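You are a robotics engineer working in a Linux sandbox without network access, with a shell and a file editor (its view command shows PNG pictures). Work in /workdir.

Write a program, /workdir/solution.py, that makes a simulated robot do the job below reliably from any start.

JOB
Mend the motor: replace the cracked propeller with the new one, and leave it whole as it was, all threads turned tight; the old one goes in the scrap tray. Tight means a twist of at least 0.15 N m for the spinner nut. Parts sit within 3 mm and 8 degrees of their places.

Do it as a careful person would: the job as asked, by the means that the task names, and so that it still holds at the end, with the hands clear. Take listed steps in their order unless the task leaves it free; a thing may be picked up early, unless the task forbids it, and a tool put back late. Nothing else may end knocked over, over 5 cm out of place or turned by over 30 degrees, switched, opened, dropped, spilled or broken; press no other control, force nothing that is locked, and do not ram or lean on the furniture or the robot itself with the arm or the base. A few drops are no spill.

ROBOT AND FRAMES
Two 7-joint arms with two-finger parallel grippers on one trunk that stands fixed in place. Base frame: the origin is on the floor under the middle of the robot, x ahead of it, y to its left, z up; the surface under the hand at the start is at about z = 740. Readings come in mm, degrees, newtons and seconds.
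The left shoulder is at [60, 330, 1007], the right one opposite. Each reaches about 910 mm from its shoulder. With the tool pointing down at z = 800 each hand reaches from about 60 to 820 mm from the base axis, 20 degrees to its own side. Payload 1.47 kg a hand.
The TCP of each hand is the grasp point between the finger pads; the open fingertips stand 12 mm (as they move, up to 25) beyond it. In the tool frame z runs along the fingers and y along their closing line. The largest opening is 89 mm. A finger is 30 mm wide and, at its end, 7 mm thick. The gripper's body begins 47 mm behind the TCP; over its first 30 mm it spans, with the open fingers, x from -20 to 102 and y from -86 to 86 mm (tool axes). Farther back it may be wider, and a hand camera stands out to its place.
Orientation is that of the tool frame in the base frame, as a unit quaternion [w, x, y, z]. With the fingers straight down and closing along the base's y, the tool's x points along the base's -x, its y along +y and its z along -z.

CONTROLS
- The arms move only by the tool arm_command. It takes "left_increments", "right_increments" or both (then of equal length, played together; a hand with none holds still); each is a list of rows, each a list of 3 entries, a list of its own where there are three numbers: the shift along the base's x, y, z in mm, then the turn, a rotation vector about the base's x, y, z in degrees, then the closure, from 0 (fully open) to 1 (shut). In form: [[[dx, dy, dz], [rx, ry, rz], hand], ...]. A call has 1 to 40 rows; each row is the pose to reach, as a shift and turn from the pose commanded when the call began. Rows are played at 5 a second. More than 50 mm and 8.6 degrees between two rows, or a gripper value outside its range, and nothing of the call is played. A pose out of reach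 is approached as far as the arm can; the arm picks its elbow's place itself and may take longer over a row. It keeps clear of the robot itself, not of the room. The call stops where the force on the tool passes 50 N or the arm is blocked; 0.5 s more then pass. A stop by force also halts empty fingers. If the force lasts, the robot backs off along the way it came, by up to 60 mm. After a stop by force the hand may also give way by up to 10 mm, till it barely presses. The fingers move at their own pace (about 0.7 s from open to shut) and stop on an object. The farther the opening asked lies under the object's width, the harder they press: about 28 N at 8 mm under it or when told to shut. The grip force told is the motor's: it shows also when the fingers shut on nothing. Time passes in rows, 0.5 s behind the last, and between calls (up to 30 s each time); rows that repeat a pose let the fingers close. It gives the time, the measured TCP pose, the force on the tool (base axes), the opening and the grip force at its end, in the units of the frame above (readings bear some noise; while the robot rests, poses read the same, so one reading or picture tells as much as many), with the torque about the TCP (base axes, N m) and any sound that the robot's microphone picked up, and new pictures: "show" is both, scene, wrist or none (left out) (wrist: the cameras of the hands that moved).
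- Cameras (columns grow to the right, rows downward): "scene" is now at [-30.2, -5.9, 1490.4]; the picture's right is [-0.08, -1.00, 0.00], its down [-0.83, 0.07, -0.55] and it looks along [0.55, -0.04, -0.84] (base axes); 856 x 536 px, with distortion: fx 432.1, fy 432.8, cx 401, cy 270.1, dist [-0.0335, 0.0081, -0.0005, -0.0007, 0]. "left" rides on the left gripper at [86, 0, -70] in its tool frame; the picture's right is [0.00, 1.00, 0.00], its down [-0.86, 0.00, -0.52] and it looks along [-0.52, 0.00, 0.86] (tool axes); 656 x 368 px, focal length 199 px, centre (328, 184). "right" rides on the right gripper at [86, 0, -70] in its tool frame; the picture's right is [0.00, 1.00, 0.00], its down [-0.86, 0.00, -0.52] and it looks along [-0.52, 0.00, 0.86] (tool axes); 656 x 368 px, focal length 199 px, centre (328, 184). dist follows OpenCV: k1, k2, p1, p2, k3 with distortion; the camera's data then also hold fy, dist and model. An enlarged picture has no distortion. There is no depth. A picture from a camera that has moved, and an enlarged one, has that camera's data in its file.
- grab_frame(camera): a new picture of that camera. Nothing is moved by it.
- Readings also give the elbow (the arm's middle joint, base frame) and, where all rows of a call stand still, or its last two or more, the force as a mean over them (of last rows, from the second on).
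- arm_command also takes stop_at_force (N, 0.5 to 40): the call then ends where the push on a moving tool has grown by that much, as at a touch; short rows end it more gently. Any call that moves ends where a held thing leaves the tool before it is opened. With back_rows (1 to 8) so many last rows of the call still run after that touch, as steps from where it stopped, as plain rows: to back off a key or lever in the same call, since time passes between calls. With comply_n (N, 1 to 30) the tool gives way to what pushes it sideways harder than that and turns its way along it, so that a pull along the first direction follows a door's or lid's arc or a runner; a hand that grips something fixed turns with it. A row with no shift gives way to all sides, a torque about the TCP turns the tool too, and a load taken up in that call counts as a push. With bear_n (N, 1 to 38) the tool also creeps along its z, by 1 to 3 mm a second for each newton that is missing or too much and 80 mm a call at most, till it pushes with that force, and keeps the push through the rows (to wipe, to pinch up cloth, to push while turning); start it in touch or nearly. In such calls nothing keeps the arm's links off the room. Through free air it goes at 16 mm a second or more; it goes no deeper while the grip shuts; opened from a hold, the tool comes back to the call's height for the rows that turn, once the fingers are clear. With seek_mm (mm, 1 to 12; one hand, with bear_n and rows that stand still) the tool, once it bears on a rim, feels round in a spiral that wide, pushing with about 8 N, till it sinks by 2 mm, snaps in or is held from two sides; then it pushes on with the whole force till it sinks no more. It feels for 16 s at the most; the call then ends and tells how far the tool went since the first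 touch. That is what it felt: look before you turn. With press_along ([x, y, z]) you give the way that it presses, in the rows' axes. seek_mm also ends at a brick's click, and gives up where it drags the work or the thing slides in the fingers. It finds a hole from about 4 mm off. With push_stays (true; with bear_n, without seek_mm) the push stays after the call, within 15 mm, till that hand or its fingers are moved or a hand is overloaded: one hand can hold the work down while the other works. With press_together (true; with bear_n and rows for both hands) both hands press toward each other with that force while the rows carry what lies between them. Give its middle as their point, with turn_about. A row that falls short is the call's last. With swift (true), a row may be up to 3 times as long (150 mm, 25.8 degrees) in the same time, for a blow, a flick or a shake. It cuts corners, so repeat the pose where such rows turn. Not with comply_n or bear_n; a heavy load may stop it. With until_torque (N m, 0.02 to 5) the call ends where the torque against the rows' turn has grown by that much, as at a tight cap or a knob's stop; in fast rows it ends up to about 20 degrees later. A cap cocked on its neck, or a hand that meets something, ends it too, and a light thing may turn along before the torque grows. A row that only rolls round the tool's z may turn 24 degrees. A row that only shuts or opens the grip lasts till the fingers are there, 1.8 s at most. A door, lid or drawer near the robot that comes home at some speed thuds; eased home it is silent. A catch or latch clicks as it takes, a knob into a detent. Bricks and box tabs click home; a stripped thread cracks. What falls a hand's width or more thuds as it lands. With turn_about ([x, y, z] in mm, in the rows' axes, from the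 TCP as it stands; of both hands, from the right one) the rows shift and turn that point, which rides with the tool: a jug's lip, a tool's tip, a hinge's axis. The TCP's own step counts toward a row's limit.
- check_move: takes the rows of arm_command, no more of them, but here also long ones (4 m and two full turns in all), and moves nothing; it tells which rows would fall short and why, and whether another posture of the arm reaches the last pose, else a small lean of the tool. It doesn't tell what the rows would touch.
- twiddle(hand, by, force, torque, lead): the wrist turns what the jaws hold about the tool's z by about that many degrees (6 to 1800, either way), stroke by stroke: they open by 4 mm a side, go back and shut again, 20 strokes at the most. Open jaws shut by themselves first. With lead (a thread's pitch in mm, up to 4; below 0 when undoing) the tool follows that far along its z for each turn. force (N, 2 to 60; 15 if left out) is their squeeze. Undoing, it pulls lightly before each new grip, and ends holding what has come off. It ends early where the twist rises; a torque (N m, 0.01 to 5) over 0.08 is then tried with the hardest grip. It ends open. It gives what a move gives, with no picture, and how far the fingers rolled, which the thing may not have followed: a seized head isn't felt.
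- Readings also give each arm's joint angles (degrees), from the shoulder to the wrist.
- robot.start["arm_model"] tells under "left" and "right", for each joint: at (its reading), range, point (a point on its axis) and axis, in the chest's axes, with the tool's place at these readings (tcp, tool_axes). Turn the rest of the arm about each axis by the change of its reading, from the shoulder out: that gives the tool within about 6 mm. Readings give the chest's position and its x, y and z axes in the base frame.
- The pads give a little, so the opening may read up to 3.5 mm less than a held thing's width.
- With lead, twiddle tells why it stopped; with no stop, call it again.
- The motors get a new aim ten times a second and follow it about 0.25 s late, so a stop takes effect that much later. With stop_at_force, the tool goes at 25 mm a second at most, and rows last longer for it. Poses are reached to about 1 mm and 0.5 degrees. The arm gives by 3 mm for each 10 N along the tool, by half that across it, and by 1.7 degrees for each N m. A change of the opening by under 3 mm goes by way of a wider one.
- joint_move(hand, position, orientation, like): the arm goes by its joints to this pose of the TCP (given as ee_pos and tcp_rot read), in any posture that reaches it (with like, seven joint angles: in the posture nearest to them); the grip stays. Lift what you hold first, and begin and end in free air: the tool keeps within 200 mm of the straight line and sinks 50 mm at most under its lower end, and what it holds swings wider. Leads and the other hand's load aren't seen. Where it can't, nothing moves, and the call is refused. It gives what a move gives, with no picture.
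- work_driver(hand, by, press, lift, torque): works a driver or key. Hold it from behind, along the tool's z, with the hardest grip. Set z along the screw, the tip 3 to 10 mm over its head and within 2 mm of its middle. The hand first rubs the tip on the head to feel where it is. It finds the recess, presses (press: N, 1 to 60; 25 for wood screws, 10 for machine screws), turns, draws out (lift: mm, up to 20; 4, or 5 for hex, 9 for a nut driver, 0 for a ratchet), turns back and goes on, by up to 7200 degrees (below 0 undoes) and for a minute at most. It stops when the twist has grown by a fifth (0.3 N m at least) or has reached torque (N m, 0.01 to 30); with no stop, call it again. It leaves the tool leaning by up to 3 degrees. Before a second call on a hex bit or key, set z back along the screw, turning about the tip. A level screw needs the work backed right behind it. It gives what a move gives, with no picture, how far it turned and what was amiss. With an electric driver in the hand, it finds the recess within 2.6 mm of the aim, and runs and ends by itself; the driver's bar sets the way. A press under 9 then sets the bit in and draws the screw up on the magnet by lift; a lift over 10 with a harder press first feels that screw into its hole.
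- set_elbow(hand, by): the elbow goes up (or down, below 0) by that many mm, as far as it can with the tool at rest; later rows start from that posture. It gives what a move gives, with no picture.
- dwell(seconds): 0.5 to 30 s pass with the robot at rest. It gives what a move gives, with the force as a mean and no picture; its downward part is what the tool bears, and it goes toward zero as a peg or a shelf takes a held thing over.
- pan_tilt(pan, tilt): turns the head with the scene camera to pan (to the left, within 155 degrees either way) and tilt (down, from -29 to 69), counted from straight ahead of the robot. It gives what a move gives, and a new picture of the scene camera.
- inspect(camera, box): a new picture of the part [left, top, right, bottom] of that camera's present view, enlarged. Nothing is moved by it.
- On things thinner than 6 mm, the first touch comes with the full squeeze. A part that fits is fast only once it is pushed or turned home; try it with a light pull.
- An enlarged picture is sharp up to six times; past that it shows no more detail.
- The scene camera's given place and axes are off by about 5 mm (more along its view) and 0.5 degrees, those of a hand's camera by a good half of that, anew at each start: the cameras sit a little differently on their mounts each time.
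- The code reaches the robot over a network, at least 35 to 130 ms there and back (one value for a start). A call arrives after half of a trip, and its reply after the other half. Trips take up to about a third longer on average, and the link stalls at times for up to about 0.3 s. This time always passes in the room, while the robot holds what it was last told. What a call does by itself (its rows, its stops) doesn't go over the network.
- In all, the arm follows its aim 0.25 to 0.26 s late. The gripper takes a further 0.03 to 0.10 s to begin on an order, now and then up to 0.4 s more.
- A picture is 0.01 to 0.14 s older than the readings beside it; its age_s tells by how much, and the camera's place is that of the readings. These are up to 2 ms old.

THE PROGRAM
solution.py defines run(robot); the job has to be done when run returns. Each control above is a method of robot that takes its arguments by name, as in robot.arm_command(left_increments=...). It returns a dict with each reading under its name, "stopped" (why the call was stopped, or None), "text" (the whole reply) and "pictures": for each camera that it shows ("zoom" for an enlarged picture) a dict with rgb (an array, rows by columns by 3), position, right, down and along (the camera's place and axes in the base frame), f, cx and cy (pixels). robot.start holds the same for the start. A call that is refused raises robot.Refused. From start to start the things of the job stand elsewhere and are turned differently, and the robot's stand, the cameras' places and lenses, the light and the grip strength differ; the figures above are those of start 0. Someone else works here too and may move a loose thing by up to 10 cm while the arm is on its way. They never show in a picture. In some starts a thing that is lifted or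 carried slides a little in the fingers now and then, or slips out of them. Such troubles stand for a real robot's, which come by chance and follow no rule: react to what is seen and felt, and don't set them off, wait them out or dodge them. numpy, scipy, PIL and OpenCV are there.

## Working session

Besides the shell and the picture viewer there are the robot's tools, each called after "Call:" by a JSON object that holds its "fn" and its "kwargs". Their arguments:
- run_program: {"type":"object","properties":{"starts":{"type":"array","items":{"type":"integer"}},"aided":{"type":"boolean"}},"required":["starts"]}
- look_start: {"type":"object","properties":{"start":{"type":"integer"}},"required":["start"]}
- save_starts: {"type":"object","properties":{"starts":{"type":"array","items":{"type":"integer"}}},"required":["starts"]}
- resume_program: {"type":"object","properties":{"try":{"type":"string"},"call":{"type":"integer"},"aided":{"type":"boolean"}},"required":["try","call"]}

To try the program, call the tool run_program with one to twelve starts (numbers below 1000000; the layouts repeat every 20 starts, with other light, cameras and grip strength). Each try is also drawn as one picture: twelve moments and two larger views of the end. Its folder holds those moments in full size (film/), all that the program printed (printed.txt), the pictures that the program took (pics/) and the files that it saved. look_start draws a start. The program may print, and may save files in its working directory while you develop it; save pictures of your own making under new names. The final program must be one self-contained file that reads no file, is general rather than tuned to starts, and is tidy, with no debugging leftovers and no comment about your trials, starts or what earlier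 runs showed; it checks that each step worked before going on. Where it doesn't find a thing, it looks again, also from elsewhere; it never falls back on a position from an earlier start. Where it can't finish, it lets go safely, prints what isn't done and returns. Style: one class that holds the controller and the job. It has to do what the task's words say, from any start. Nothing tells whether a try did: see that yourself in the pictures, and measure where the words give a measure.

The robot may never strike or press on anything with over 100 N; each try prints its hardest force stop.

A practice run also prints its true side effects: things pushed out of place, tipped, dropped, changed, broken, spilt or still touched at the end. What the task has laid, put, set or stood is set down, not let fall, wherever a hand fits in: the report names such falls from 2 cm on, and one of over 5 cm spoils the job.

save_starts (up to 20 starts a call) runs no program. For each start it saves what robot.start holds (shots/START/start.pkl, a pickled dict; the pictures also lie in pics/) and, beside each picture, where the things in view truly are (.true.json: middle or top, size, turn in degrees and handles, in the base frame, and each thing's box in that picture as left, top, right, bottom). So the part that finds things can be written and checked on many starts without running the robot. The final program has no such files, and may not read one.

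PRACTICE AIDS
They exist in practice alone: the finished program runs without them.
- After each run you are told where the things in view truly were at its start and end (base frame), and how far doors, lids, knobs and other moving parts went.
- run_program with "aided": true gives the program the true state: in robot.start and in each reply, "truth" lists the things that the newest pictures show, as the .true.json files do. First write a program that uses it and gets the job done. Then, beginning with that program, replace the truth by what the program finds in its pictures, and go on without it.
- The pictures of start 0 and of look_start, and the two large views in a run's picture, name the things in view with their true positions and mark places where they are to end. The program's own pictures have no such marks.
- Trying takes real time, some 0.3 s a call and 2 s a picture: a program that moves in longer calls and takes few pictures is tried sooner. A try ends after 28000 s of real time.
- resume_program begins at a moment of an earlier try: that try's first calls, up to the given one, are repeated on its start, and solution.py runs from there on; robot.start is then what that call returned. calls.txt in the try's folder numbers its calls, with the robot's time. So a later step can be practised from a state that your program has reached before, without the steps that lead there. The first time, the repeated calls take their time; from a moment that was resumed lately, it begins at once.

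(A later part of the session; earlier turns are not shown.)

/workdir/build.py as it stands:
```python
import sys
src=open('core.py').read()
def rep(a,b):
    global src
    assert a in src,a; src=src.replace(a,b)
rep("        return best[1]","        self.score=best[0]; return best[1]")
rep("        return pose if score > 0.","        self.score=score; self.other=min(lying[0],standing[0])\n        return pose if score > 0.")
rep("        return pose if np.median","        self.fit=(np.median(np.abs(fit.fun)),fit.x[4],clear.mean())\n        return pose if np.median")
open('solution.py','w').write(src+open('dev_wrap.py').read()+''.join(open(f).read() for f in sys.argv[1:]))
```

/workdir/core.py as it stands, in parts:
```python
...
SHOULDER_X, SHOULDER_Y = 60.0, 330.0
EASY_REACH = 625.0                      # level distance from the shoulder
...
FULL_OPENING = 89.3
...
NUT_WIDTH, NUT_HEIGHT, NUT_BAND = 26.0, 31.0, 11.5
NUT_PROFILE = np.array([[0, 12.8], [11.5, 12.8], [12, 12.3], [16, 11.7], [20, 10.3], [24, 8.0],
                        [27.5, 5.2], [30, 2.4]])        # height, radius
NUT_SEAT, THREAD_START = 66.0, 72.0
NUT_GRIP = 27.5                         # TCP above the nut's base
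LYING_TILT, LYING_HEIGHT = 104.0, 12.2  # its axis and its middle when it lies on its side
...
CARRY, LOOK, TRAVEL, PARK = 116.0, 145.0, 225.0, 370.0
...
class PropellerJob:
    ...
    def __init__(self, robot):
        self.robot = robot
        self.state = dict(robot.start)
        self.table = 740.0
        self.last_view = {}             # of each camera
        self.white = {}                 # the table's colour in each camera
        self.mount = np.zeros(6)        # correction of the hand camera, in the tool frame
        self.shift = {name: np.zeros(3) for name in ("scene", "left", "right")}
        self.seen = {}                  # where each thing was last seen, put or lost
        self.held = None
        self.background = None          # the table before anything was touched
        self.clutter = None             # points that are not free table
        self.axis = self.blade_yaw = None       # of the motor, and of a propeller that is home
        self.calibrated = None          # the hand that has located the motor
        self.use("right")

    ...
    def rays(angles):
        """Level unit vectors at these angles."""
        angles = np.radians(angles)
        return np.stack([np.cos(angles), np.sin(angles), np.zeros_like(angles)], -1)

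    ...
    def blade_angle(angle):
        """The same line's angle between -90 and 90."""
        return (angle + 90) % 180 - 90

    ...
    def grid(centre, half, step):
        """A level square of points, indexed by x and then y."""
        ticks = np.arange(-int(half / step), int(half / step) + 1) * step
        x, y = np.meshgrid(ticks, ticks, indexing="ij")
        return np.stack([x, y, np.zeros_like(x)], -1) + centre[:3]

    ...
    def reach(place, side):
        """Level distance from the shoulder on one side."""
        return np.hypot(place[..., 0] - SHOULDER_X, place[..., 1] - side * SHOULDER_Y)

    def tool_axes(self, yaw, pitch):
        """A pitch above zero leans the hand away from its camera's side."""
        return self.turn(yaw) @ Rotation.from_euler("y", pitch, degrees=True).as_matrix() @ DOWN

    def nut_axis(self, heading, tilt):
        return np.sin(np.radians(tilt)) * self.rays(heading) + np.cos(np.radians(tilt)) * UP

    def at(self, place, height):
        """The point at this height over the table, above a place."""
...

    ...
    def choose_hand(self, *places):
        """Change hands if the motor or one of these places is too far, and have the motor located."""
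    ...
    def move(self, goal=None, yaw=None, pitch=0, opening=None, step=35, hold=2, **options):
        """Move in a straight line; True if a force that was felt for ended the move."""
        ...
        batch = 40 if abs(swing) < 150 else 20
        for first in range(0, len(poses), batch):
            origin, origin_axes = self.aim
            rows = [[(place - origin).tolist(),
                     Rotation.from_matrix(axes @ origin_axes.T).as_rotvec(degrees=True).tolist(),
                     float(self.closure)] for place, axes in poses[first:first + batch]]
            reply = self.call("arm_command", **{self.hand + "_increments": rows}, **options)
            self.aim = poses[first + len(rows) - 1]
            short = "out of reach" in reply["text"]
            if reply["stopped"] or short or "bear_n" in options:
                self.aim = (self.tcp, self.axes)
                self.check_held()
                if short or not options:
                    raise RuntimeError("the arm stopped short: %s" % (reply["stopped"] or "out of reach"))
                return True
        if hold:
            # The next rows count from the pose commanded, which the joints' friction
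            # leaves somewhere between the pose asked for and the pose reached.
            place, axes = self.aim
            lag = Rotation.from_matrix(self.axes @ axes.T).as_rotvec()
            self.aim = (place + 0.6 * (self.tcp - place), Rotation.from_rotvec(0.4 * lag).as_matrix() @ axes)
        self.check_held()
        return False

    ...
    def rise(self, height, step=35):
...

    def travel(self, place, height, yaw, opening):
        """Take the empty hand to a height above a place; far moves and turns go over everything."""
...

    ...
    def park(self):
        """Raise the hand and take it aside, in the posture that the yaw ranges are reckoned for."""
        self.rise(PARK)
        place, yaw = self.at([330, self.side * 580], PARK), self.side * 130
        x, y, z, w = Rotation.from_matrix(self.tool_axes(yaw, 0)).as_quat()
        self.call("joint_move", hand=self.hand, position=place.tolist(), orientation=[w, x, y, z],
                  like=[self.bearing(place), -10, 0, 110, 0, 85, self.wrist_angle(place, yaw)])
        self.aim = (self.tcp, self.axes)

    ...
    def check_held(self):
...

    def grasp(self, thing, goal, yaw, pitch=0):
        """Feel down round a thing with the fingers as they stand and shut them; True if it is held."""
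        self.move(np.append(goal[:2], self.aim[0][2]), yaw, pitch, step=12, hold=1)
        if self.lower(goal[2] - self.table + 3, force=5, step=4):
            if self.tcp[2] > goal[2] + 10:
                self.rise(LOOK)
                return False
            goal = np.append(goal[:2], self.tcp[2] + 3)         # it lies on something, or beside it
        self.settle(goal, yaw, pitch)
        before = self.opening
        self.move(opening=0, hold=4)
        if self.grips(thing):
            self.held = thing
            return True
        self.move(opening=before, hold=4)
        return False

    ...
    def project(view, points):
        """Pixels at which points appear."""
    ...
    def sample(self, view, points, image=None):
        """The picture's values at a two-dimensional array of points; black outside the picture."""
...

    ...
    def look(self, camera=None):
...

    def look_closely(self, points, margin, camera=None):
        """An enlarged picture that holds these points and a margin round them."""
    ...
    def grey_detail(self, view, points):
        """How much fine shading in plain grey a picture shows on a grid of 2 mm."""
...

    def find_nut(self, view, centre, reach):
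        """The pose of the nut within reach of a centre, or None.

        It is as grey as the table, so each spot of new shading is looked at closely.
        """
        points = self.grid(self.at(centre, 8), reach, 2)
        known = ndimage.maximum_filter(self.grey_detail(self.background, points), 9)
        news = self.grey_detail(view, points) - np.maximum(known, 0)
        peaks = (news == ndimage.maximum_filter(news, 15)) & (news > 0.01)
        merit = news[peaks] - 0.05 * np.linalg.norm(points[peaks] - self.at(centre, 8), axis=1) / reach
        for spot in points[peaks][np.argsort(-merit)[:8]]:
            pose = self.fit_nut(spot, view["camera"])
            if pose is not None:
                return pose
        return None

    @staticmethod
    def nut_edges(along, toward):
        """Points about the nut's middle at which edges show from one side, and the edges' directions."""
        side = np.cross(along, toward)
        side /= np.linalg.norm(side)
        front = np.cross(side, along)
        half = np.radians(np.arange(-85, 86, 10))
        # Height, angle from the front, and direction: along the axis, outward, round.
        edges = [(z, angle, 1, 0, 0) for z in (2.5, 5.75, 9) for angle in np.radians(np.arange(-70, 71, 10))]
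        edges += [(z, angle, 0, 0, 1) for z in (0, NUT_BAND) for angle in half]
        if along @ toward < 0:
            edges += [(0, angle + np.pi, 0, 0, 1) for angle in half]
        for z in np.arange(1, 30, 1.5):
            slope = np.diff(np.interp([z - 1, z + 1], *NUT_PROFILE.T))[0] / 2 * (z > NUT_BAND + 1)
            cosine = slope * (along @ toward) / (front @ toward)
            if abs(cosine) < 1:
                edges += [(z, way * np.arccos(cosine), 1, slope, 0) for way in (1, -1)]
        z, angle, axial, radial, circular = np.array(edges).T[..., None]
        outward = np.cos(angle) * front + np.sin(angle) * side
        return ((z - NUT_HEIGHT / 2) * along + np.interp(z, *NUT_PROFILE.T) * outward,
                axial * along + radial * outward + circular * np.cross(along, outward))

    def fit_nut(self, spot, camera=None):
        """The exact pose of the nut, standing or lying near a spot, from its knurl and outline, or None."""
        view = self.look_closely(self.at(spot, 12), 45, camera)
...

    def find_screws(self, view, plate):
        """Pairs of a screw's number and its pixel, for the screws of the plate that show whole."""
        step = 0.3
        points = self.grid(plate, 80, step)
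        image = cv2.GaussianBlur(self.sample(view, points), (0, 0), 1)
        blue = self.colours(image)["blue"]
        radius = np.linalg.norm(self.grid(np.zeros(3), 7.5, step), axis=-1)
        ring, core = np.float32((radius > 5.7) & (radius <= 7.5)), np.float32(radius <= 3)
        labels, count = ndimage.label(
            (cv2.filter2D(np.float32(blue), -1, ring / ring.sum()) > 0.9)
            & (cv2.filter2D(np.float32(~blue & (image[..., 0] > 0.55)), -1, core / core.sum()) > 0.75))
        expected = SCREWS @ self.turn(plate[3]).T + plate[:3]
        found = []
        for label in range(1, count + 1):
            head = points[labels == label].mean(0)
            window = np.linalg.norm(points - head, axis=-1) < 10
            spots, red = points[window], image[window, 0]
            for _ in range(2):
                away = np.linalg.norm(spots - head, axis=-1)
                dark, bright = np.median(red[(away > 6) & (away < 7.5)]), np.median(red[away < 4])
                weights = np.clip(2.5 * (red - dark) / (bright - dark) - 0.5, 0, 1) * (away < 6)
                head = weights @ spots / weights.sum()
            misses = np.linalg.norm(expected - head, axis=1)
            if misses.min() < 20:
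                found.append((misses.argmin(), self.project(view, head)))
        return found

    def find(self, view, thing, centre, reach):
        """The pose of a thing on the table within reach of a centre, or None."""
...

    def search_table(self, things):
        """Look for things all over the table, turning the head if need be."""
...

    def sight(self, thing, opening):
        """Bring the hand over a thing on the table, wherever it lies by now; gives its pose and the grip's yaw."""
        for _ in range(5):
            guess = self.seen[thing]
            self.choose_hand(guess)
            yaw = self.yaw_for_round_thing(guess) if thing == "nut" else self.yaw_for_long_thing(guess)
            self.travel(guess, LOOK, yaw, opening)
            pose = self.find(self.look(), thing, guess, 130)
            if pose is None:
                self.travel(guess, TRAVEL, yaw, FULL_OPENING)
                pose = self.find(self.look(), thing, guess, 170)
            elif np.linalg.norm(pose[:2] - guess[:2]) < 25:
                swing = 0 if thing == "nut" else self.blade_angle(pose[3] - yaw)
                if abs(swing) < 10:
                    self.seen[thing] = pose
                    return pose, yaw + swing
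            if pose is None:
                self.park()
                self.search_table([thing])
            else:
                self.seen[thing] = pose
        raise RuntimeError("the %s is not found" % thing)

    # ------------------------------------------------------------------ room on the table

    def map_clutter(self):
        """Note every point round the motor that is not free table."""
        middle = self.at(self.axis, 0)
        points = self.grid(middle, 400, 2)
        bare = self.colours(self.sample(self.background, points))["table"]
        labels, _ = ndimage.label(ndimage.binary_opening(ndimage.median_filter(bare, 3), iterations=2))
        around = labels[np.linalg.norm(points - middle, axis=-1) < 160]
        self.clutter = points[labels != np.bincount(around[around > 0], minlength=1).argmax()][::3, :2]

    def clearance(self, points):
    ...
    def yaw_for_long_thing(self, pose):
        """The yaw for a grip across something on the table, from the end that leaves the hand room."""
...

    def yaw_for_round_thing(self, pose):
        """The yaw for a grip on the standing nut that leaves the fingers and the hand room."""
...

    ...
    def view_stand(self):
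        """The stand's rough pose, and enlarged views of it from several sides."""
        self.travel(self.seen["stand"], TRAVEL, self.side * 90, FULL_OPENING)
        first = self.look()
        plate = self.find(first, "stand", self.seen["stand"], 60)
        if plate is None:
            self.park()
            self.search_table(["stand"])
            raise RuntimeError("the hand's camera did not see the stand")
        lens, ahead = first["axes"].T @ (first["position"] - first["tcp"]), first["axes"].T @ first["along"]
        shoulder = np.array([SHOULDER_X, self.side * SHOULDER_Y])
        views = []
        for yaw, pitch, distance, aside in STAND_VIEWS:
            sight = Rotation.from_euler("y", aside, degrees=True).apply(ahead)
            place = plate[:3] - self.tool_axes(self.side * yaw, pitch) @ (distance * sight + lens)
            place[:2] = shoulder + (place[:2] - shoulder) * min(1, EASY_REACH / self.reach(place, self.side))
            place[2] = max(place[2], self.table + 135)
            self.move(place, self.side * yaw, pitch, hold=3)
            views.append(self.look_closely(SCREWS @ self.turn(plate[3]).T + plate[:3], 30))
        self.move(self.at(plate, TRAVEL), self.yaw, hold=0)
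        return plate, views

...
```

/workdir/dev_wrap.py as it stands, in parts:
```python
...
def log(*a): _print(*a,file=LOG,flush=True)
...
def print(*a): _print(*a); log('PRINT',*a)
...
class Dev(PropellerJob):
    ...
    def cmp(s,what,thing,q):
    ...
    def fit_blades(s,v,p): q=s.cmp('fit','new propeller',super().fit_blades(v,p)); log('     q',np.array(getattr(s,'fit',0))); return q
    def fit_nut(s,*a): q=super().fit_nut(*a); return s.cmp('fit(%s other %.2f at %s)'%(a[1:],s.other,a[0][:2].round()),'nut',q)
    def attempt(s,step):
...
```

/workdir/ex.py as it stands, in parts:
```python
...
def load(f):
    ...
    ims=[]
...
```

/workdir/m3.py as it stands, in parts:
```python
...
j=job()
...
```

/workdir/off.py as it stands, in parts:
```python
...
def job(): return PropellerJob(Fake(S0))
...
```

```bash
cd /workdir && cat > m7.py <<'EOF'
from m3 import *
from scipy.signal import find_peaks
from collections import Counter
fits=pickle.load(open('tmp/fits.pkl','rb'))
def band(v,pose):
    along=j.nut_axis(*pose[3:]); toward=v['position']-pose[:3]; toward/=np.linalg.norm(toward)
    side = np.cross(along, toward); side /= np.linalg.norm(side); front = np.cross(side, along)
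    a=np.radians(np.arange(-54,55,1.))
    P=(np.arange(2.5,9.1,0.5)[:,None,None]-15.5)*along+12.8*(np.cos(a)[:,None]*front+np.sin(a)[:,None]*side)
    return np.log(j.sample(v,pose[:3]+P).mean(-1)+0.05)
rows=[]
for d,(s,l,scale) in zip(data,fits):
    v=dict(d['view'],image=d['view']['image'].astype(np.float32))
    t=d['truth']
    for b in (s,l):
        err=np.linalg.norm(b[1][:2]-t['centre'][:2]) if t and t['centre'][2]<770 else 999
        good=err<4 and (t['tilt']>45)==(b[1][4]>45)
        m=band(v,b[1]).mean(0); h=ndimage.gaussian_filter1d(m,1.2)-ndimage.gaussian_filter1d(m,4)
        c=[len(find_peaks(h,prominence=p,distance=7)[0]) for p in(0.004,0.008,0.012)]
        ac=-np.corrcoef(h[:-6],h[6:])[0,1]; ac2=np.corrcoef(h[:-12],h[12:])[0,1]
        rows.append((good,err<25,b[0],c,ac,ac2,b[1][4],d['f'][5:-4],b is (l if l[0]>s[0]+0.05 else s)))
for i in range(3):
    print(i,'good',sorted(Counter(r[3][i] for r in rows if r[0]).items()))
    print(i,'other things',sorted(Counter(r[3][i] for r in rows if not r[1] and r[2]>0.24).items()))
    print(i,'wrong pose',sorted(Counter(r[3][i] for r in rows if r[1] and not r[0] and r[2]>0.24).items()))
print('good low'); 
for r in sorted([r for r in rows if r[0]],key=lambda r:r[3][1])[:6]: print('%.2f %s %.2f %.2f t%d %s %s'%r[2:])
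print('bad high')
for r in sorted([r for r in rows if not r[0] and r[2]>0.24],key=lambda r:-r[3][1])[:22]: print(r[1],'%.2f %s %.2f %.2f t%d %s %s'%r[2:])
EOF
python3 m7.py
```

```text
0 good [(5, 1), (7, 1), (8, 19), (9, 59), (10, 8)]
0 other things [(0, 1), (1, 4), (2, 6), (3, 26), (4, 24), (5, 57), (6, 31), (7, 20), (8, 11), (9, 3), (10, 1)]
0 wrong pose [(0, 2), (1, 4), (3, 4), (4, 11), (5, 12), (6, 14), (7, 3), (8, 4)]
1 good [(5, 1), (7, 3), (8, 37), (9, 42), (10, 5)]
1 other things [(0, 3), (1, 14), (2, 18), (3, 32), (4, 26), (5, 49), (6, 20), (7, 17), (8, 3), (9, 2)]
1 wrong pose [(0, 5), (1, 2), (2, 4), (3, 12), (4, 15), (5, 8), (6, 5), (7, 1), (8, 2)]
2 good [(4, 1), (7, 10), (8, 42), (9, 31), (10, 4)]
2 other things [(0, 11), (1, 16), (2, 18), (3, 33), (4, 22), (5, 49), (6, 19), (7, 15), (8, 1)]
2 wrong pose [(0, 5), (1, 3), (2, 6), (3, 23), (4, 9), (5, 6), (6, 1), (8, 1)]
good low
0.42 [5, 5, 4] 0.48 -0.04 t104 019_start147/d010_remove_nut False
0.39 [7, 7, 7] 0.84 0.67 t104 018_start127/d013_drop0 True
0.36 [8, 7, 7] 0.89 0.79 t0 018_start133/d022_drop2 True
0.32 [8, 7, 7] 0.77 0.56 t0 018_start133/d023_drop2 True
0.46 [8, 8, 8] 0.82 0.84 t0 015_start106/d019_refit_nut True
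0.41 [9, 8, 8] 0.88 0.80 t0 015_start109/d019_refit_nut True
bad high
False 0.46 [9, 9, 6] 0.31 -0.22 t0 019_start104/d030_fit_new_propeller True
False 0.32 [10, 9, 8] 0.61 0.05 t104 019_start154/d047_remove_nut True
True 0.40 [8, 8, 8] 0.85 0.82 t104 019_start104/d010_remove_nut True
True 0.28 [8, 8, 6] 0.31 -0.11 t0 019_start104/d016_remove_nut False
False 0.33 [8, 8, 7] 0.16 -0.30 t104 019_start139/d023_remove_nut True
False 0.34 [8, 8, 7] 0.21 -0.19 t104 019_start139/d061_remove_nut True
False 0.33 [9, 8, 6] 0.05 -0.31 t104 019_start139/d070_remove_nut True
True 0.25 [8, 7, 3] 0.64 0.13 t0 017_start112/d013_lying False
False 0.33 [7, 7, 7] 0.36 -0.23 t104 019_start104/d032_fit_new_propeller True
False 0.32 [9, 7, 7] 0.27 -0.20 t104 019_start139/d029_remove_nut True
False 0.34 [8, 7, 6] 0.12 -0.19 t104 019_start139/d041_remove_nut True
False 0.30 [7, 7, 7] 0.42 -0.24 t104 019_start139/d043_remove_nut True
False 0.33 [7, 7, 7] 0.28 -0.36 t104 019_start139/d047_remove_nut True
False 0.31 [8, 7, 7] 0.35 -0.30 t104 019_start139/d049_remove_nut True
False 0.34 [7, 7, 7] 0.25 -0.39 t104 019_start139/d053_remove_nut True
False 0.30 [8, 7, 7] 0.34 -0.32 t104 019_start139/d063_remove_nut True
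False 0.32 [7, 7, 6] 0.25 -0.49 t104 019_start139/d065_remove_nut True
False 0.34 [7, 7, 7] 0.22 -0.43 t104 019_start139/d067_remove_nut True
False 0.35 [8, 7, 5] 0.17 -0.42 t104 019_start139/d076_remove_nut True
False 0.33 [7, 7, 7] -0.01 -0.55 t104 019_start139/d078_remove_nut True
False 0.34 [7, 7, 7] 0.15 -0.54 t104 019_start139/d080_remove_nut True
False 0.35 [7, 7, 6] 0.26 -0.11 t104 019_start141/d024_remove_nut False
```

```bash
cd /workdir && cat >> m7.py <<'EOF'
print('=====')
print('good',np.sort([r[5] for r in rows if r[0]])[:20])
print('other',np.sort([r[5] for r in rows if not r[1]])[::-1][:20])
print('other>0.24',np.sort([r[5] for r in rows if not r[1] and r[2]>0.24])[::-1][:20])
for r in sorted([r for r in rows if not r[0] and r[2]>0.2],key=lambda r:-r[5])[:10]: print(r[1],'%.2f %s %.2f %.2f t%d %s %s'%r[2:])
EOF
python3 m7.py | sed -n '/=====/,$p'
```

```text
=====
good [-0.04  0.35  0.56  0.56  0.61  0.64  0.65  0.66  0.66  0.66  0.66  0.67  0.67  0.67  0.67  0.67  0.67  0.68  0.68  0.68]
other [0.42 0.41 0.39 0.39 0.33 0.33 0.32 0.28 0.27 0.25 0.2  0.18 0.18 0.17 0.15 0.14 0.14 0.13 0.12 0.12]
other>0.24 [ 0.42  0.33  0.32  0.28  0.27  0.18  0.12  0.12  0.11  0.08  0.07  0.07  0.06  0.06  0.05  0.05  0.03  0.   -0.01 -0.01]
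True 0.40 [8, 8, 8] 0.85 0.82 t104 019_start104/d010_remove_nut True
True 0.28 [3, 2, 2] 0.68 0.47 t0 018_start127/d031_drop4 False
False 0.37 [6, 4, 4] 0.72 0.42 t0 019_start154/d063_remove_nut True
False 0.23 [2, 2, 1] 0.13 0.41 t104 019_start154/d032_remove_nut False
False 0.23 [7, 5, 4] 0.36 0.39 t104 019_start154/d043_remove_nut True
True 0.25 [0, 0, 0] -0.29 0.37 t0 019_start104/d010_remove_nut False
True 0.23 [4, 3, 3] 0.68 0.36 t0 018_start137/d012_drop0 False
False 0.31 [5, 1, 0] 0.37 0.33 t104 019_start154/d060_remove_nut False
False 0.31 [1, 0, 0] -0.03 0.32 t104 019_start141/d030_remove_nut True
False 0.33 [5, 1, 1] 0.27 0.28 t104 019_start154/d063_remove_nut False
```

```bash
cd /workdir && cp core.py tmp/core_v2.py && python3 - <<'EOF'
s=open('core.py').read()
def rep(a,b):
    global s
    assert s.count(a)==1,(s.count(a),a); s=s.replace(a,b)

rep("""NUT_SEAT, THREAD_START = 66.0, 72.0
""","""FLUTE = 12                              # degrees from one flute of the knurl to the next
NUT_SEAT, THREAD_START = 66.0, 72.0
""")
rep("""        self.clutter = None             # points that are not free table
""","""        self.clutter = None             # points that are not free table
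        self.ground = None              # points where a loose thing can lie
""")

# reach clamp
rep("""    def tool_axes(self, yaw, pitch):""","""    def within_reach(self, place):
        \"\"\"The nearest point at the same height that the hand reaches with ease.\"\"\"
        shoulder = np.array([SHOULDER_X, self.side * SHOULDER_Y, place[2]])
        return shoulder + (place - shoulder) * min(1, EASY_REACH / self.reach(place, self.side))

    def tool_axes(self, yaw, pitch):""")
rep("""        shoulder = np.array([SHOULDER_X, self.side * SHOULDER_Y])
        views = []""","""        views = []""")
rep("""            place[:2] = shoulder + (place[:2] - shoulder) * min(1, EASY_REACH / self.reach(place, self.side))
            place[2] = max(place[2], self.table + 135)
            self.move(place, self.side * yaw, pitch, hold=3)
""","""            place[2] = max(place[2], self.table + 135)
            self.move(self.within_reach(place), self.side * yaw, pitch, hold=3)
""")
rep("""        self.rise(PARK)
        place, yaw""","""        self.rise(LOOK)
        self.move(self.within_reach(self.at(self.aim[0], PARK)), hold=0)
        place, yaw""")

# slips
rep("""            short = "out of reach" in reply["text"]
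            if reply["stopped"] or short or "bear_n" in options:
                self.aim = (self.tcp, self.axes)
                self.check_held()
""","""            short = "out of reach" in reply["text"]
            if reply["stopped"] or short or "bear_n" in options:
                self.aim = (self.tcp, self.axes)
                if "left the tool" in reply["text"]:
                    self.move(hold=3)
                    return self.move(goal, yaw, pitch, opening, step, hold, **options)
                self.check_held()
""")

# nut
a=s.index("    def find_nut(self"); b=s.index("    def find_screws(self")
s=s[:a]+'''    def find_nut(self, view, centre, reach):
        """The pose of the nut within reach of a centre, or None.

        It is as grey as the table, so each spot of new shading is looked at closely.
        """
        points = self.grid(self.at(centre, 8), reach, 2)
        known = ndimage.maximum_filter(self.grey_detail(self.background, points), 9)
        news = self.grey_detail(view, points) - np.maximum(known, 0)
        peaks = (news == ndimage.maximum_filter(news, 15)) & (news > 0.01)
        peaks[peaks] = self.ground.query(points[peaks, :2])[0] < 15
        merit = news[peaks] - 0.05 * np.linalg.norm(points[peaks] - self.at(centre, 8), axis=1) / reach
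        for spot in points[peaks][np.argsort(-merit)[:8]]:
            pose = self.fit_nut(spot, view["camera"])
            if pose is not None:
                return pose
        return None

    @staticmethod
    def nut_surface(along, toward, height, angle):
        """Points about the nut's middle, and the way out from its axis at each.

        The angle, in radians, counts from the side that faces an eye.
        """
        side = np.cross(along, toward) / np.linalg.norm(np.cross(along, toward))
        outward = np.cos(angle) * np.cross(side, along) + np.sin(angle) * side
        return (height - NUT_HEIGHT / 2) * along + np.interp(height, *NUT_PROFILE.T) * outward, outward

    def nut_edges(self, along, toward):
        """Points about the nut's middle at which an eye sees edges, and the edges' directions."""
        half, facing = np.radians(np.arange(-85, 86, 10)), along @ toward
        # Height, angle, and direction: along the axis, outward, round.
        edges = [(z, angle, 1, 0, 0) for z in (2.5, 5.75, 9) for angle in np.radians(np.arange(-70, 71, 10))]
        edges += [(z, angle, 0, 0, 1) for z in (0, NUT_BAND) for angle in half]
        if facing < 0:
            edges += [(0, angle + np.pi, 0, 0, 1) for angle in half]
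        for z in np.arange(1, 30, 1.5):
            slope = np.diff(np.interp([z - 1, z + 1], *NUT_PROFILE.T))[0] / 2 * (z > NUT_BAND + 1)
            cosine = slope * facing / np.sqrt(1 - facing ** 2)
            if abs(cosine) < 1:
                edges += [(z, way * np.arccos(cosine), 1, slope, 0) for way in (1, -1)]
        z, angle, axial, radial, circular = np.array(edges).T[..., None]
        points, outward = self.nut_surface(along, toward, z, angle)
        return points, axial * along + radial * outward + circular * np.cross(along, outward)

    def shows_knurl(self, view, pose):
        """True if the shading on the band of a nut in this pose repeats flute by flute."""
        band, _ = self.nut_surface(self.nut_axis(*pose[3:]), view["position"] - pose[:3],
                                   np.arange(2.5, 9.1, 0.5)[:, None, None], np.radians(np.arange(-54, 55))[:, None])
        light = np.log(self.sample(view, pose[:3] + band).mean(-1) + 0.05).mean(0)
        ripple = ndimage.gaussian_filter1d(light, 1.2) - ndimage.gaussian_filter1d(light, 4)
        early, late = ripple[:-FLUTE], ripple[FLUTE:]
        return early @ late > 0.47 * np.linalg.norm(early) * np.linalg.norm(late) + 1e-4

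    def fit_nut(self, spot, camera=None):
        """The exact pose of the nut, standing or lying near a spot, from its knurl and outline, or None."""
        view = self.look_closely(self.at(spot, 12), 45, camera)
        scale = view["f"] / ((self.at(spot, 12) - view["position"]) @ view["along"])
        light = np.log(view["image"].mean(-1) + 0.05)
        fine = ndimage.gaussian_filter(light, 0.25 * scale) - ndimage.gaussian_filter(light, 0.6 * scale)
        dy, dx = np.gradient(fine * scale)
        grain = np.dstack([dy * dy - dx * dx, -2 * dx * dy]) / (dx * dx + dy * dy + 0.02 ** 2)[..., None]

        def best_pose(near, reach, step, headings, tilt):
            field = cv2.GaussianBlur(np.float32(grain), (0, 0), (0.15 + 0.55 * step) * scale)
            middle = self.at(near, LYING_HEIGHT if tilt else NUT_HEIGHT / 2)
            places = self.grid(middle, reach, step).reshape(-1, 3)
            toward = (view["position"] - middle) / np.linalg.norm(view["position"] - middle)
            trials = []
            for heading in headings:
                points, directions = self.nut_edges(self.nut_axis(heading, tilt), toward)
                run = self.project(view, middle + points + directions) - self.project(view, middle + points)
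                expected = self.rays(2 * np.degrees(np.arctan2(run[:, 1], run[:, 0])))[:, :2]
                scores = (self.sample(view, places[:, None] + points, field) * expected).sum(-1).mean(-1)
                trials.append((scores.max(), np.append(places[scores.argmax()], [heading, tilt])))
            return max(trials, key=lambda trial: trial[0])

        _, upright = best_pose(spot, 24, 1, [0], 0)
        _, fallen = best_pose(spot, 24, 1, range(0, 360, 12), LYING_TILT)
        fits = [best_pose(upright, 1.5, 0.25, [0], 0),
                best_pose(fallen, 1.5, 0.25, fallen[3] + np.arange(-9, 10, 3), LYING_TILT)]
        for score, pose in sorted(fits, key=lambda fit: 0.05 * (fit[1][4] > 0) - fit[0]):
            if score > 0.22 and self.shows_knurl(view, pose):
                return pose
        return None

'''+s[b:]

a=s.index("    def sight(self"); b=s.index("    # ------------------------------------------------------------------ room on the table")
s=s[:a]+'''    def search_again(self, thing):
        """Look for a thing that is not where it was: from higher up, from over the motor, and with the head."""
        for place, yaw in ((self.seen[thing], self.yaw), (self.axis, self.side * 90), (self.axis, self.side * 270)):
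            self.travel(place, TRAVEL, yaw, FULL_OPENING)
            pose = self.find(self.look(), thing, place, 200)
            if pose is not None:
                self.seen[thing] = pose
                return
        self.park()
        self.search_table([thing])

    def sight(self, thing, opening):
        """Bring the hand over a thing on the table, wherever it lies by now; gives its pose and the grip's yaw."""
        for _ in range(6):
            guess = self.seen[thing]
            self.choose_hand(guess)
            yaw = self.yaw_for_round_thing(guess) if thing == "nut" else self.yaw_for_long_thing(guess)
            self.travel(guess, LOOK, yaw, opening)
            pose = self.find(self.look(), thing, guess, 130)
            if pose is None:
                self.search_again(thing)
                continue
            self.seen[thing] = pose
            swing = 0 if thing == "nut" else self.blade_angle(pose[3] - yaw)
            if np.linalg.norm(pose[:2] - guess[:2]) < 15 and abs(swing) < 10:
                return pose, yaw + swing
        raise RuntimeError("the %s is not found" % thing)

'''+s[b:]

rep('''        """Note every point round the motor that is not free table."""
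        middle = self.at(self.axis, 0)
        points = self.grid(middle, 400, 2)
''','''        """Note the points round the motor that are not free table, and those that the table surrounds."""
        points = self.grid(self.at(self.axis, 0), 400, 2)
        away = np.linalg.norm(points - self.at(self.axis, 0), axis=-1)
''')
rep('''        around = labels[np.linalg.norm(points - middle, axis=-1) < 160]
        self.clutter = points[labels != np.bincount(around[around > 0], minlength=1).argmax()][::3, :2]
''','''        free = labels == np.bincount(labels[(labels > 0) & (away < 160)], minlength=1).argmax()
        self.clutter = points[~free][::3, :2]
        self.ground = cKDTree(points[ndimage.binary_fill_holes(free | (away < 70))][::3, :2])
''')
open('core.py','w').write(s)

s=open('build.py').read()
rep('''rep("        return pose if score > 0.","        self.score=score; self.other=min(lying[0],standing[0])\\n        return pose if score > 0.")''',
'''rep("        for score, pose in sorted(fits","        self.score=fits[0][0]; self.other=fits[1][0]; self.kn=[]\\n        for score, pose in sorted(fits")
rep("        return early @ late >","        self.kn.append(round(float(early@late/(np.linalg.norm(early)*np.linalg.norm(late)+1e-9)),2))\\n        return early @ late >")''')
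open('build.py','w').write(s)
s=open('dev_wrap.py').read()
rep("s.cmp('fit(%s other %.2f at %s)'%(a[1:],s.other,a[0][:2].round())","s.cmp('fit(%s lie %.2f kn %s at %s)'%(''.join(x[0] for x in a[1:]),s.other,s.kn,a[0][:2].round())")
open('dev_wrap.py','w').write(s)
EOF
cat > m8.py <<'EOF'
from off import *
import multiprocessing as mp
data=pickle.load(open('tmp/zooms.pkl','rb'))
cv2.setNumThreads(1)
def one(i):
    d=data[i]; j=job(); v=dict(d['view'],image=d['view']['image'].astype(np.float32))
    j.look_closely=lambda *a: v
    q=j.fit_nut(d['spot']); t=d['truth']
    near=bool(t and t['centre'][2]<770 and np.linalg.norm(d['spot'][:2]-t['centre'][:2])<25)
    if q is None: return ('miss' if near else 'none',d['f'])
    err=np.linalg.norm(q[:2]-t['centre'][:2]) if t and t['centre'][2]<770 else 999
    return ('ok' if err<4 and (q[4]>45)==(t['tilt']>45) else 'WRONG %.0f'%err,d['f'])
if __name__=='__main__':
    R=mp.Pool(2).map(one,range(len(data)))
    from collections import Counter
    print(Counter(r[0] for r in R)); print([r for r in R if r[0] not in('ok','none')])
EOF
time python3 m8.py
```

```text
Counter({'none': 145, 'ok': 87, 'miss': 2})
[('miss', 'runs/017_start112/d009_lying.pkl'), ('miss', 'runs/019_start147/d010_remove_nut.pkl')]
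real	3m51.906s
user	6m5.461s
sys	1m21.007s
```

```bash
cd /workdir && python3 build.py && python3 -c "import ast;ast.parse(open('solution.py').read())"
```

```text
(no output)
```

Call:
{"fn": "run_program", "kwargs": {"starts": [200,201,202,203,204,205,206,207,208,209], "aided": true}}

```text
start 200: the program ran to its end; ended at 713 s after 236 calls; force stops 0; side effects: none; picture: runs/020_start200/film.png
truly, at the start (base frame, mm): new propeller middle [425.0, 166.0, 746.0], turned 122.0 degrees; spinner nut middle [465.0, -20.0, 822.0], turned -90.0 degrees; cracked propeller middle [465.0, -20.0, 800.0], turned -90.0 degrees; scrap top [435.0, -195.0, 744.0], turned -90.0 degrees; scrap tray middle [435.0, -195.0, 752.0], turned -90.0 degrees; plywood rib middle [480.0, -359.0, 763.0], turned -90.0 degrees; plywood rib middle [480.0, -385.0, 763.0], turned -90.0 degrees; end rib middle [480.0, -411.0, 763.0], turned -90.0 degrees; plywood rib middle [480.0, -437.0, 763.0], turned -90.0 degrees; plywood rib middle [480.0, -463.0, 763.0], turned -90.0 degrees; plywood rib middle [480.0, -489.0, 763.0], turned -90.0 degrees; servo wheel middle [435.0, 350.0, 745.0], turned -90.0 degrees; end rib middle [480.0, -515.0, 763.0], turned -90.0 degrees; gear cover middle [520.0, 335.0, 751.0], turned -90.0 degrees; plywood rib middle [480.0, -541.0, 763.0], turned -90.0 degrees
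truly, at the end (base frame, mm): new propeller middle [465.0, -20.0, 800.0], turned 90.0 degrees; spinner nut middle [465.0, -20.0, 822.0], turned -50.0 degrees; cracked propeller middle [441.0, -199.0, 750.0], turned 178.0 degrees; scrap top [435.0, -195.0, 744.0], turned -90.0 degrees; plywood rib middle [480.0, -541.0, 763.0], turned -90.0 degrees; end rib middle [480.0, -515.0, 763.0], turned -90.0 degrees; plywood rib middle [480.0, -489.0, 763.0], turned -90.0 degrees; plywood rib middle [480.0, -463.0, 763.0], turned -90.0 degrees; plywood rib middle [480.0, -437.0, 763.0], turned -90.0 degrees; end rib middle [480.0, -411.0, 763.0], turned -90.0 degrees; plywood rib middle [480.0, -385.0, 763.0], turned -90.0 degrees; plywood rib middle [480.0, -359.0, 763.0], turned -90.0 degrees; servo wheel middle [435.0, 350.0, 745.0], turned -90.0 degrees
Setback: the nut slipped out of the fingers
Setback: the nut slipped out of the fingers
The motor is mended.

start 201: the program ran to its end; ended at 762 s after 252 calls; force stops 0; side effects: none; picture: runs/020_start201/film.png
truly, at the start (base frame, mm): new propeller middle [476.0, 55.0, 746.0], turned 24.0 degrees; spinner nut middle [465.0, -70.0, 822.0], turned -90.0 degrees; cracked propeller middle [465.0, -70.0, 800.0], turned -90.0 degrees; scrap top [435.0, -245.0, 744.0], turned -90.0 degrees; plywood rib middle [480.0, -409.0, 763.0], turned -90.0 degrees; plywood rib middle [480.0, -435.0, 763.0], turned -90.0 degrees; gear cover middle [520.0, 285.0, 751.0], turned -90.0 degrees; end rib middle [480.0, -461.0, 763.0], turned -90.0 degrees; scrap tray middle [435.0, -245.0, 752.0], turned -90.0 degrees; servo wheel middle [435.0, 300.0, 745.0], turned -90.0 degrees; plywood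 rib middle [480.0, -487.0, 763.0], turned -90.0 degrees; plywood rib middle [480.0, -513.0, 763.0], turned -90.0 degrees; plywood rib middle [480.0, -539.0, 763.0], turned -90.0 degrees; end rib middle [480.0, -565.0, 763.0], turned -90.0 degrees; plywood rib middle [480.0, -591.0, 763.0], turned -90.0 degrees; leaflet middle [730.0, -180.0, 873.0], turned -76.0 degrees
truly, at the end (base frame, mm): new propeller middle [465.0, -70.0, 800.0], turned 89.0 degrees; spinner nut middle [465.0, -70.0, 822.0], turned -5.0 degrees; cracked propeller middle [435.0, -241.0, 750.0], turned -178.0 degrees; scrap top [435.0, -245.0, 744.0], turned -90.0 degrees; plywood rib middle [480.0, -591.0, 763.0], turned -90.0 degrees; end rib middle [480.0, -565.0, 763.0], turned -90.0 degrees; plywood rib middle [480.0, -539.0, 763.0], turned -90.0 degrees; plywood rib middle [480.0, -513.0, 763.0], turned -90.0 degrees; plywood rib middle [480.0, -487.0, 763.0], turned -90.0 degrees; end rib middle [480.0, -461.0, 763.0], turned -90.0 degrees; plywood rib middle [480.0, -435.0, 763.0], turned -90.0 degrees; plywood rib middle [480.0, -409.0, 763.0], turned -90.0 degrees
Setback: there is no free spot for the nut
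While letting go: there is no free spot for the nut
Setback: the nut slipped out of the fingers
The motor is mended.

start 202: the program ran to its end; ended at 553 s after 153 calls; force stops 0; side effects: none; picture: runs/020_start202/film.png
truly, at the start (base frame, mm): new propeller middle [495.0, 245.0, 746.0], turned 21.0 degrees; spinner nut middle [465.0, 80.0, 822.0], turned -90.0 degrees; cracked propeller middle [465.0, 80.0, 800.0], turned -90.0 degrees; scrap top [435.0, -95.0, 744.0], turned -90.0 degrees; scrap tray middle [435.0, -95.0, 752.0], turned -90.0 degrees; plywood rib middle [480.0, -259.0, 763.0], turned -90.0 degrees; servo wheel middle [435.0, 450.0, 745.0], turned -90.0 degrees; plywood rib middle [480.0, -285.0, 763.0], turned -90.0 degrees; gear cover middle [520.0, 435.0, 751.0], turned -90.0 degrees; end rib middle [480.0, -311.0, 763.0], turned -90.0 degrees; plywood rib middle [480.0, -337.0, 763.0], turned -90.0 degrees; plywood rib middle [480.0, -363.0, 763.0], turned -90.0 degrees
truly, at the end (base frame, mm): new propeller middle [465.0, 79.0, 800.0], turned 90.0 degrees; spinner nut middle [465.0, 80.0, 822.0], turned 82.0 degrees; cracked propeller middle [434.0, -93.0, 750.0], turned 178.0 degrees; scrap top [435.0, -95.0, 744.0], turned -90.0 degrees; plywood rib middle [480.0, -441.0, 763.0], turned -90.0 degrees; servo wheel middle [435.0, 450.0, 745.0], turned -90.0 degrees; end rib middle [480.0, -415.0, 763.0], turned -90.0 degrees; plywood rib middle [480.0, -389.0, 763.0], turned -90.0 degrees; gear cover middle [520.0, 435.0, 751.0], turned -90.0 degrees; plywood rib middle [480.0, -363.0, 763.0], turned -90.0 degrees; plywood rib middle [480.0, -337.0, 763.0], turned -90.0 degrees
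The motor is mended.

start 203: the program ran to its end; ended at 599 s after 170 calls; force stops 0; side effects: none; picture: runs/020_start203/film.png
truly, at the start (base frame, mm): new propeller middle [636.0, 132.0, 746.0], turned -94.0 degrees; spinner nut middle [515.0, -20.0, 822.0], turned -90.0 degrees; cracked propeller middle [515.0, -20.0, 800.0], turned -90.0 degrees; scrap top [485.0, -195.0, 744.0], turned -90.0 degrees; scrap tray middle [485.0, -195.0, 752.0], turned -90.0 degrees; plywood rib middle [530.0, -359.0, 763.0], turned -90.0 degrees; plywood rib middle [530.0, -385.0, 763.0], turned -90.0 degrees; end rib middle [530.0, -411.0, 763.0], turned -90.0 degrees; servo wheel middle [485.0, 350.0, 745.0], turned -90.0 degrees; plywood rib middle [530.0, -437.0, 763.0], turned -90.0 degrees; gear cover middle [570.0, 335.0, 751.0], turned -90.0 degrees; plywood rib middle [530.0, -463.0, 763.0], turned -90.0 degrees; plywood rib middle [530.0, -489.0, 763.0], turned -90.0 degrees; leaflet middle [805.0, -131.0, 873.0], turned -88.0 degrees; end rib middle [530.0, -515.0, 763.0], turned -90.0 degrees
truly, at the end (base frame, mm): new propeller middle [515.0, -20.0, 800.0], turned -90.0 degrees; spinner nut middle [515.0, -20.0, 822.0], turned 88.0 degrees; cracked propeller middle [487.0, -191.0, 750.0], turned 178.0 degrees; scrap top [485.0, -195.0, 744.0], turned -90.0 degrees; plywood rib middle [530.0, -541.0, 763.0], turned -90.0 degrees; end rib middle [530.0, -515.0, 763.0], turned -90.0 degrees; plywood rib middle [530.0, -489.0, 763.0], turned -90.0 degrees; plywood rib middle [530.0, -463.0, 763.0], turned -90.0 degrees; plywood rib middle [530.0, -437.0, 763.0], turned -90.0 degrees; end rib middle [530.0, -411.0, 763.0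], turned -90.0 degrees; plywood rib middle [530.0, -385.0, 763.0], turned -90.0 degrees
The motor is mended.

start 204: the program ran to its end; ended at 593 s after 170 calls; force stops 0; side effects: none; picture: runs/020_start204/film.png
truly, at the start (base frame, mm): new propeller middle [538.0, 166.0, 746.0], turned 159.0 degrees; spinner nut middle [515.0, -70.0, 822.0], turned -90.0 degrees; cracked propeller middle [515.0, -70.0, 800.0], turned -90.0 degrees; scrap top [485.0, -245.0, 744.0], turned -90.0 degrees; servo wheel middle [485.0, 300.0, 745.0], turned -90.0 degrees; gear cover middle [570.0, 285.0, 751.0], turned -90.0 degrees; scrap tray middle [485.0, -245.0, 752.0], turned -90.0 degrees; plywood rib middle [530.0, -409.0, 763.0], turned -90.0 degrees; plywood rib middle [530.0, -435.0, 763.0], turned -90.0 degrees; end rib middle [530.0, -461.0, 763.0], turned -90.0 degrees; plywood rib middle [530.0, -487.0, 763.0], turned -90.0 degrees; plywood rib middle [530.0, -513.0, 763.0], turned -90.0 degrees; plywood rib middle [530.0, -539.0, 763.0], turned -90.0 degrees
truly, at the end (base frame, mm): new propeller middle [515.0, -70.0, 800.0], turned 90.0 degrees; spinner nut middle [515.0, -70.0, 822.0], turned 130.0 degrees; cracked propeller middle [484.0, -243.0, 750.0], turned -177.0 degrees; scrap top [485.0, -245.0, 744.0], turned -90.0 degrees; plywood rib middle [530.0, -591.0, 763.0], turned -90.0 degrees; end rib middle [530.0, -565.0, 763.0], turned -90.0 degrees; plywood rib middle [530.0, -539.0, 763.0], turned -90.0 degrees; plywood rib middle [530.0, -513.0, 763.0], turned -90.0 degrees; plywood rib middle [530.0, -487.0, 763.0], turned -90.0 degrees; end rib middle [530.0, -461.0, 763.0], turned -90.0 degrees; plywood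 rib middle [530.0, -435.0, 763.0], turned -90.0 degrees; plywood rib middle [530.0, -409.0, 763.0], turned -90.0 degrees
The motor is mended.

start 205: the program ran to its end; ended at 562 s after 157 calls; force stops 0; side effects: none; picture: runs/020_start205/film.png
truly, at the start (base frame, mm): new propeller middle [368.0, 100.0, 746.0], turned 1.0 degrees; spinner nut middle [465.0, -20.0, 822.0], turned -90.0 degrees; cracked propeller middle [465.0, -20.0, 800.0], turned -90.0 degrees; scrap top [435.0, -195.0, 744.0], turned -90.0 degrees; scrap tray middle [435.0, -195.0, 752.0], turned -90.0 degrees; plywood rib middle [480.0, -359.0, 763.0], turned -90.0 degrees; servo wheel middle [435.0, 350.0, 745.0], turned -90.0 degrees; plywood rib middle [480.0, -385.0, 763.0], turned -90.0 degrees; gear cover middle [520.0, 335.0, 751.0], turned -90.0 degrees; end rib middle [480.0, -411.0, 763.0], turned -90.0 degrees; plywood rib middle [480.0, -437.0, 763.0], turned -90.0 degrees
truly, at the end (base frame, mm): new propeller middle [465.0, -20.0, 800.0], turned -90.0 degrees; spinner nut middle [465.0, -20.0, 822.0], turned 77.0 degrees; cracked propeller middle [439.0, -192.0, 750.0], turned -178.0 degrees; scrap top [435.0, -195.0, 744.0], turned -90.0 degrees; plywood rib middle [480.0, -541.0, 763.0], turned -90.0 degrees; end rib middle [480.0, -515.0, 763.0], turned -90.0 degrees; plywood rib middle [480.0, -489.0, 763.0], turned -90.0 degrees; plywood rib middle [480.0, -463.0, 763.0], turned -90.0 degrees; plywood rib middle [480.0, -437.0, 763.0], turned -90.0 degrees; end rib middle [480.0, -411.0, 763.0], turned -90.0 degrees; plywood rib middle [480.0, -385.0, 763.0], turned -90.0 degrees; plywood rib middle [480.0, -359.0, 763.0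], turned -90.0 degrees; servo wheel middle [435.0, 350.0, 745.0], turned -90.0 degrees
The motor is mended.

start 206: the program ran to its end; ended at 546 s after 139 calls; force stops 0; side effects: none; picture: runs/020_start206/film.png
truly, at the start (base frame, mm): new propeller middle [565.0, 208.0, 746.0], turned 146.0 degrees; spinner nut middle [515.0, 30.0, 822.0], turned -90.0 degrees; cracked propeller middle [515.0, 30.0, 800.0], turned -90.0 degrees; scrap top [485.0, -145.0, 744.0], turned -90.0 degrees; scrap tray middle [485.0, -145.0, 752.0], turned -90.0 degrees; plywood rib middle [530.0, -309.0, 763.0], turned -90.0 degrees; plywood rib middle [530.0, -335.0, 763.0], turned -90.0 degrees; end rib middle [530.0, -361.0, 763.0], turned -90.0 degrees; servo wheel middle [485.0, 400.0, 745.0], turned -90.0 degrees
truly, at the end (base frame, mm): new propeller middle [515.0, 30.0, 800.0], turned 90.0 degrees; spinner nut middle [515.0, 30.0, 822.0], turned 40.0 degrees; cracked propeller middle [481.0, -145.0, 750.0], turned 178.0 degrees; scrap top [485.0, -145.0, 744.0], turned -90.0 degrees; plywood rib middle [530.0, -491.0, 763.0], turned -90.0 degrees; end rib middle [530.0, -465.0, 763.0], turned -90.0 degrees; plywood rib middle [530.0, -439.0, 763.0], turned -90.0 degrees; plywood rib middle [530.0, -413.0, 763.0], turned -90.0 degrees; servo wheel middle [485.0, 400.0, 745.0], turned -90.0 degrees; plywood rib middle [530.0, -387.0, 763.0], turned -90.0 degrees
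The motor is mended.

start 207: the program ran to its end; ended at 561 s after 152 calls; force stops 0; side effects: none; picture: runs/020_start207/film.png
truly, at the start (base frame, mm): new propeller middle [483.0, -37.0, 746.0], turned -86.0 degrees; spinner nut middle [415.0, -20.0, 822.0], turned -90.0 degrees; cracked propeller middle [415.0, -20.0, 800.0], turned -90.0 degrees; scrap top [385.0, -195.0, 744.0], turned -90.0 degrees; scrap tray middle [385.0, -195.0, 752.0], turned -90.0 degrees; plywood rib middle [430.0, -359.0, 763.0], turned -90.0 degrees; leaflet middle [623.0, -69.0, 873.0], turned -91.0 degrees; plywood rib middle [430.0, -385.0, 763.0], turned -90.0 degrees; end rib middle [430.0, -411.0, 763.0], turned -90.0 degrees; plywood rib middle [430.0, -437.0, 763.0], turned -90.0 degrees; plywood rib middle [430.0, -463.0, 763.0], turned -90.0 degrees; plywood rib middle [430.0, -489.0, 763.0], turned -90.0 degrees; gear cover middle [470.0, 335.0, 751.0], turned -90.0 degrees; end rib middle [430.0, -515.0, 763.0], turned -90.0 degrees; servo wheel middle [385.0, 350.0, 745.0], turned -90.0 degrees; plywood rib middle [430.0, -541.0, 763.0], turned -90.0 degrees
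truly, at the end (base frame, mm): new propeller middle [416.0, -20.0, 800.0], turned -91.0 degrees; spinner nut middle [415.0, -20.0, 822.0], turned 30.0 degrees; cracked propeller middle [392.0, -192.0, 750.0], turned 178.0 degrees; scrap top [385.0, -195.0, 744.0], turned -90.0 degrees; plywood rib middle [430.0, -541.0, 763.0], turned -90.0 degrees; end rib middle [430.0, -515.0, 763.0], turned -90.0 degrees; plywood rib middle [430.0, -489.0, 763.0], turned -90.0 degrees; plywood rib middle [430.0, -463.0, 763.0], turned -90.0 degrees; plywood rib middle [430.0, -437.0, 763.0], turned -90.0 degrees; end rib middle [430.0, -411.0, 763.0], turned -90.0 degrees; plywood rib middle [430.0, -385.0, 763.0], turned -90.0 degrees; plywood rib middle [430.0, -359.0, 763.0], turned -90.0 degrees; servo wheel middle [385.0, 350.0, 745.0], turned -90.0 degrees; leaflet middle [664.0, 470.0, 873.0], turned -90.0 degrees
The motor is mended.

start 208: the program ran to its end; ended at 558 s after 144 calls; force stops 0; side effects: none; picture: runs/020_start208/film.png
truly, at the start (base frame, mm): new propeller middle [561.0, 36.0, 746.0], turned 53.0 degrees; spinner nut middle [465.0, 30.0, 822.0], turned -90.0 degrees; cracked propeller middle [465.0, 30.0, 800.0], turned -90.0 degrees; scrap top [435.0, -145.0, 744.0], turned -90.0 degrees; scrap tray middle [435.0, -145.0, 752.0], turned -90.0 degrees; plywood rib middle [480.0, -309.0, 763.0], turned -90.0 degrees; plywood rib middle [480.0, -335.0, 763.0], turned -90.0 degrees; end rib middle [480.0, -361.0, 763.0], turned -90.0 degrees; plywood rib middle [480.0, -387.0, 763.0], turned -90.0 degrees; plywood rib middle [480.0, -413.0, 763.0], turned -90.0 degrees; plywood rib middle [480.0, -439.0,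 763.0], turned -90.0 degrees; end rib middle [480.0, -465.0, 763.0], turned -90.0 degrees; gear cover middle [520.0, 385.0, 751.0], turned -90.0 degrees; servo wheel middle [435.0, 400.0, 745.0], turned -90.0 degrees; plywood rib middle [480.0, -491.0, 763.0], turned -90.0 degrees; leaflet middle [740.0, -13.0, 873.0], turned -91.0 degrees
truly, at the end (base frame, mm): new propeller middle [465.0, 31.0, 800.0], turned 90.0 degrees; spinner nut middle [465.0, 30.0, 822.0], turned 40.0 degrees; cracked propeller middle [437.0, -141.0, 750.0], turned -177.0 degrees; scrap top [435.0, -145.0, 744.0], turned -90.0 degrees; plywood rib middle [480.0, -491.0, 763.0], turned -90.0 degrees; end rib middle [480.0, -465.0, 763.0], turned -90.0 degrees; plywood rib middle [480.0, -439.0, 763.0], turned -90.0 degrees; plywood rib middle [480.0, -413.0, 763.0], turned -90.0 degrees; servo wheel middle [435.0, 400.0, 745.0], turned -90.0 degrees; plywood rib middle [480.0, -387.0, 763.0], turned -90.0 degrees; end rib middle [480.0, -361.0, 763.0], turned -90.0 degrees; plywood rib middle [480.0, -335.0, 763.0], turned -90.0 degrees; gear cover middle [520.0, 385.0, 751.0], turned -90.0 degrees
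The motor is mended.

start 209: the program ran to its end; ended at 559 s after 150 calls; force stops 0; side effects: none; picture: runs/020_start209/film.png
truly, at the start (base frame, mm): new propeller middle [418.0, -149.0, 746.0], turned 139.0 degrees; spinner nut middle [515.0, -120.0, 822.0], turned -90.0 degrees; cracked propeller middle [515.0, -120.0, 800.0], turned -90.0 degrees; scrap top [485.0, -295.0, 744.0], turned -90.0 degrees; plywood rib middle [530.0, -459.0, 763.0], turned -90.0 degrees; plywood rib middle [530.0, -485.0, 763.0], turned -90.0 degrees; end rib middle [530.0, -511.0, 763.0], turned -90.0 degrees; plywood rib middle [530.0, -537.0, 763.0], turned -90.0 degrees; plywood rib middle [530.0, -563.0, 763.0], turned -90.0 degrees; plywood rib middle [530.0, -589.0, 763.0], turned -90.0 degrees; end rib middle [530.0, -615.0, 763.0], turned -90.0 degrees; scrap tray middle [485.0, -295.0, 752.0], turned -90.0 degrees; plywood rib middle [530.0, -641.0, 763.0], turned -90.0 degrees; gear cover middle [570.0, 235.0, 751.0], turned -90.0 degrees; servo wheel middle [485.0, 250.0, 745.0], turned -90.0 degrees
truly, at the end (base frame, mm): new propeller middle [515.0, -120.0, 800.0], turned 89.0 degrees; spinner nut middle [515.0, -120.0, 822.0], turned 70.0 degrees; cracked propeller middle [486.0, -295.0, 750.0], turned 175.0 degrees; scrap top [485.0, -295.0, 744.0], turned -90.0 degrees; plywood rib middle [530.0, -589.0, 763.0], turned -90.0 degrees; plywood rib middle [530.0, -563.0, 763.0], turned -90.0 degrees; end rib middle [530.0, -615.0, 763.0], turned -90.0 degrees; plywood rib middle [530.0, -537.0, 763.0], turned -90.0 degrees; plywood rib middle [530.0, -641.0, 763.0], turned -90.0 degrees; end rib middle [530.0, -511.0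, 763.0], turned -90.0 degrees; plywood rib middle [530.0, -485.0, 763.0], turned -90.0 degrees; plywood rib middle [530.0, -459.0, 763.0], turned -90.0 degrees
The motor is mended.
```

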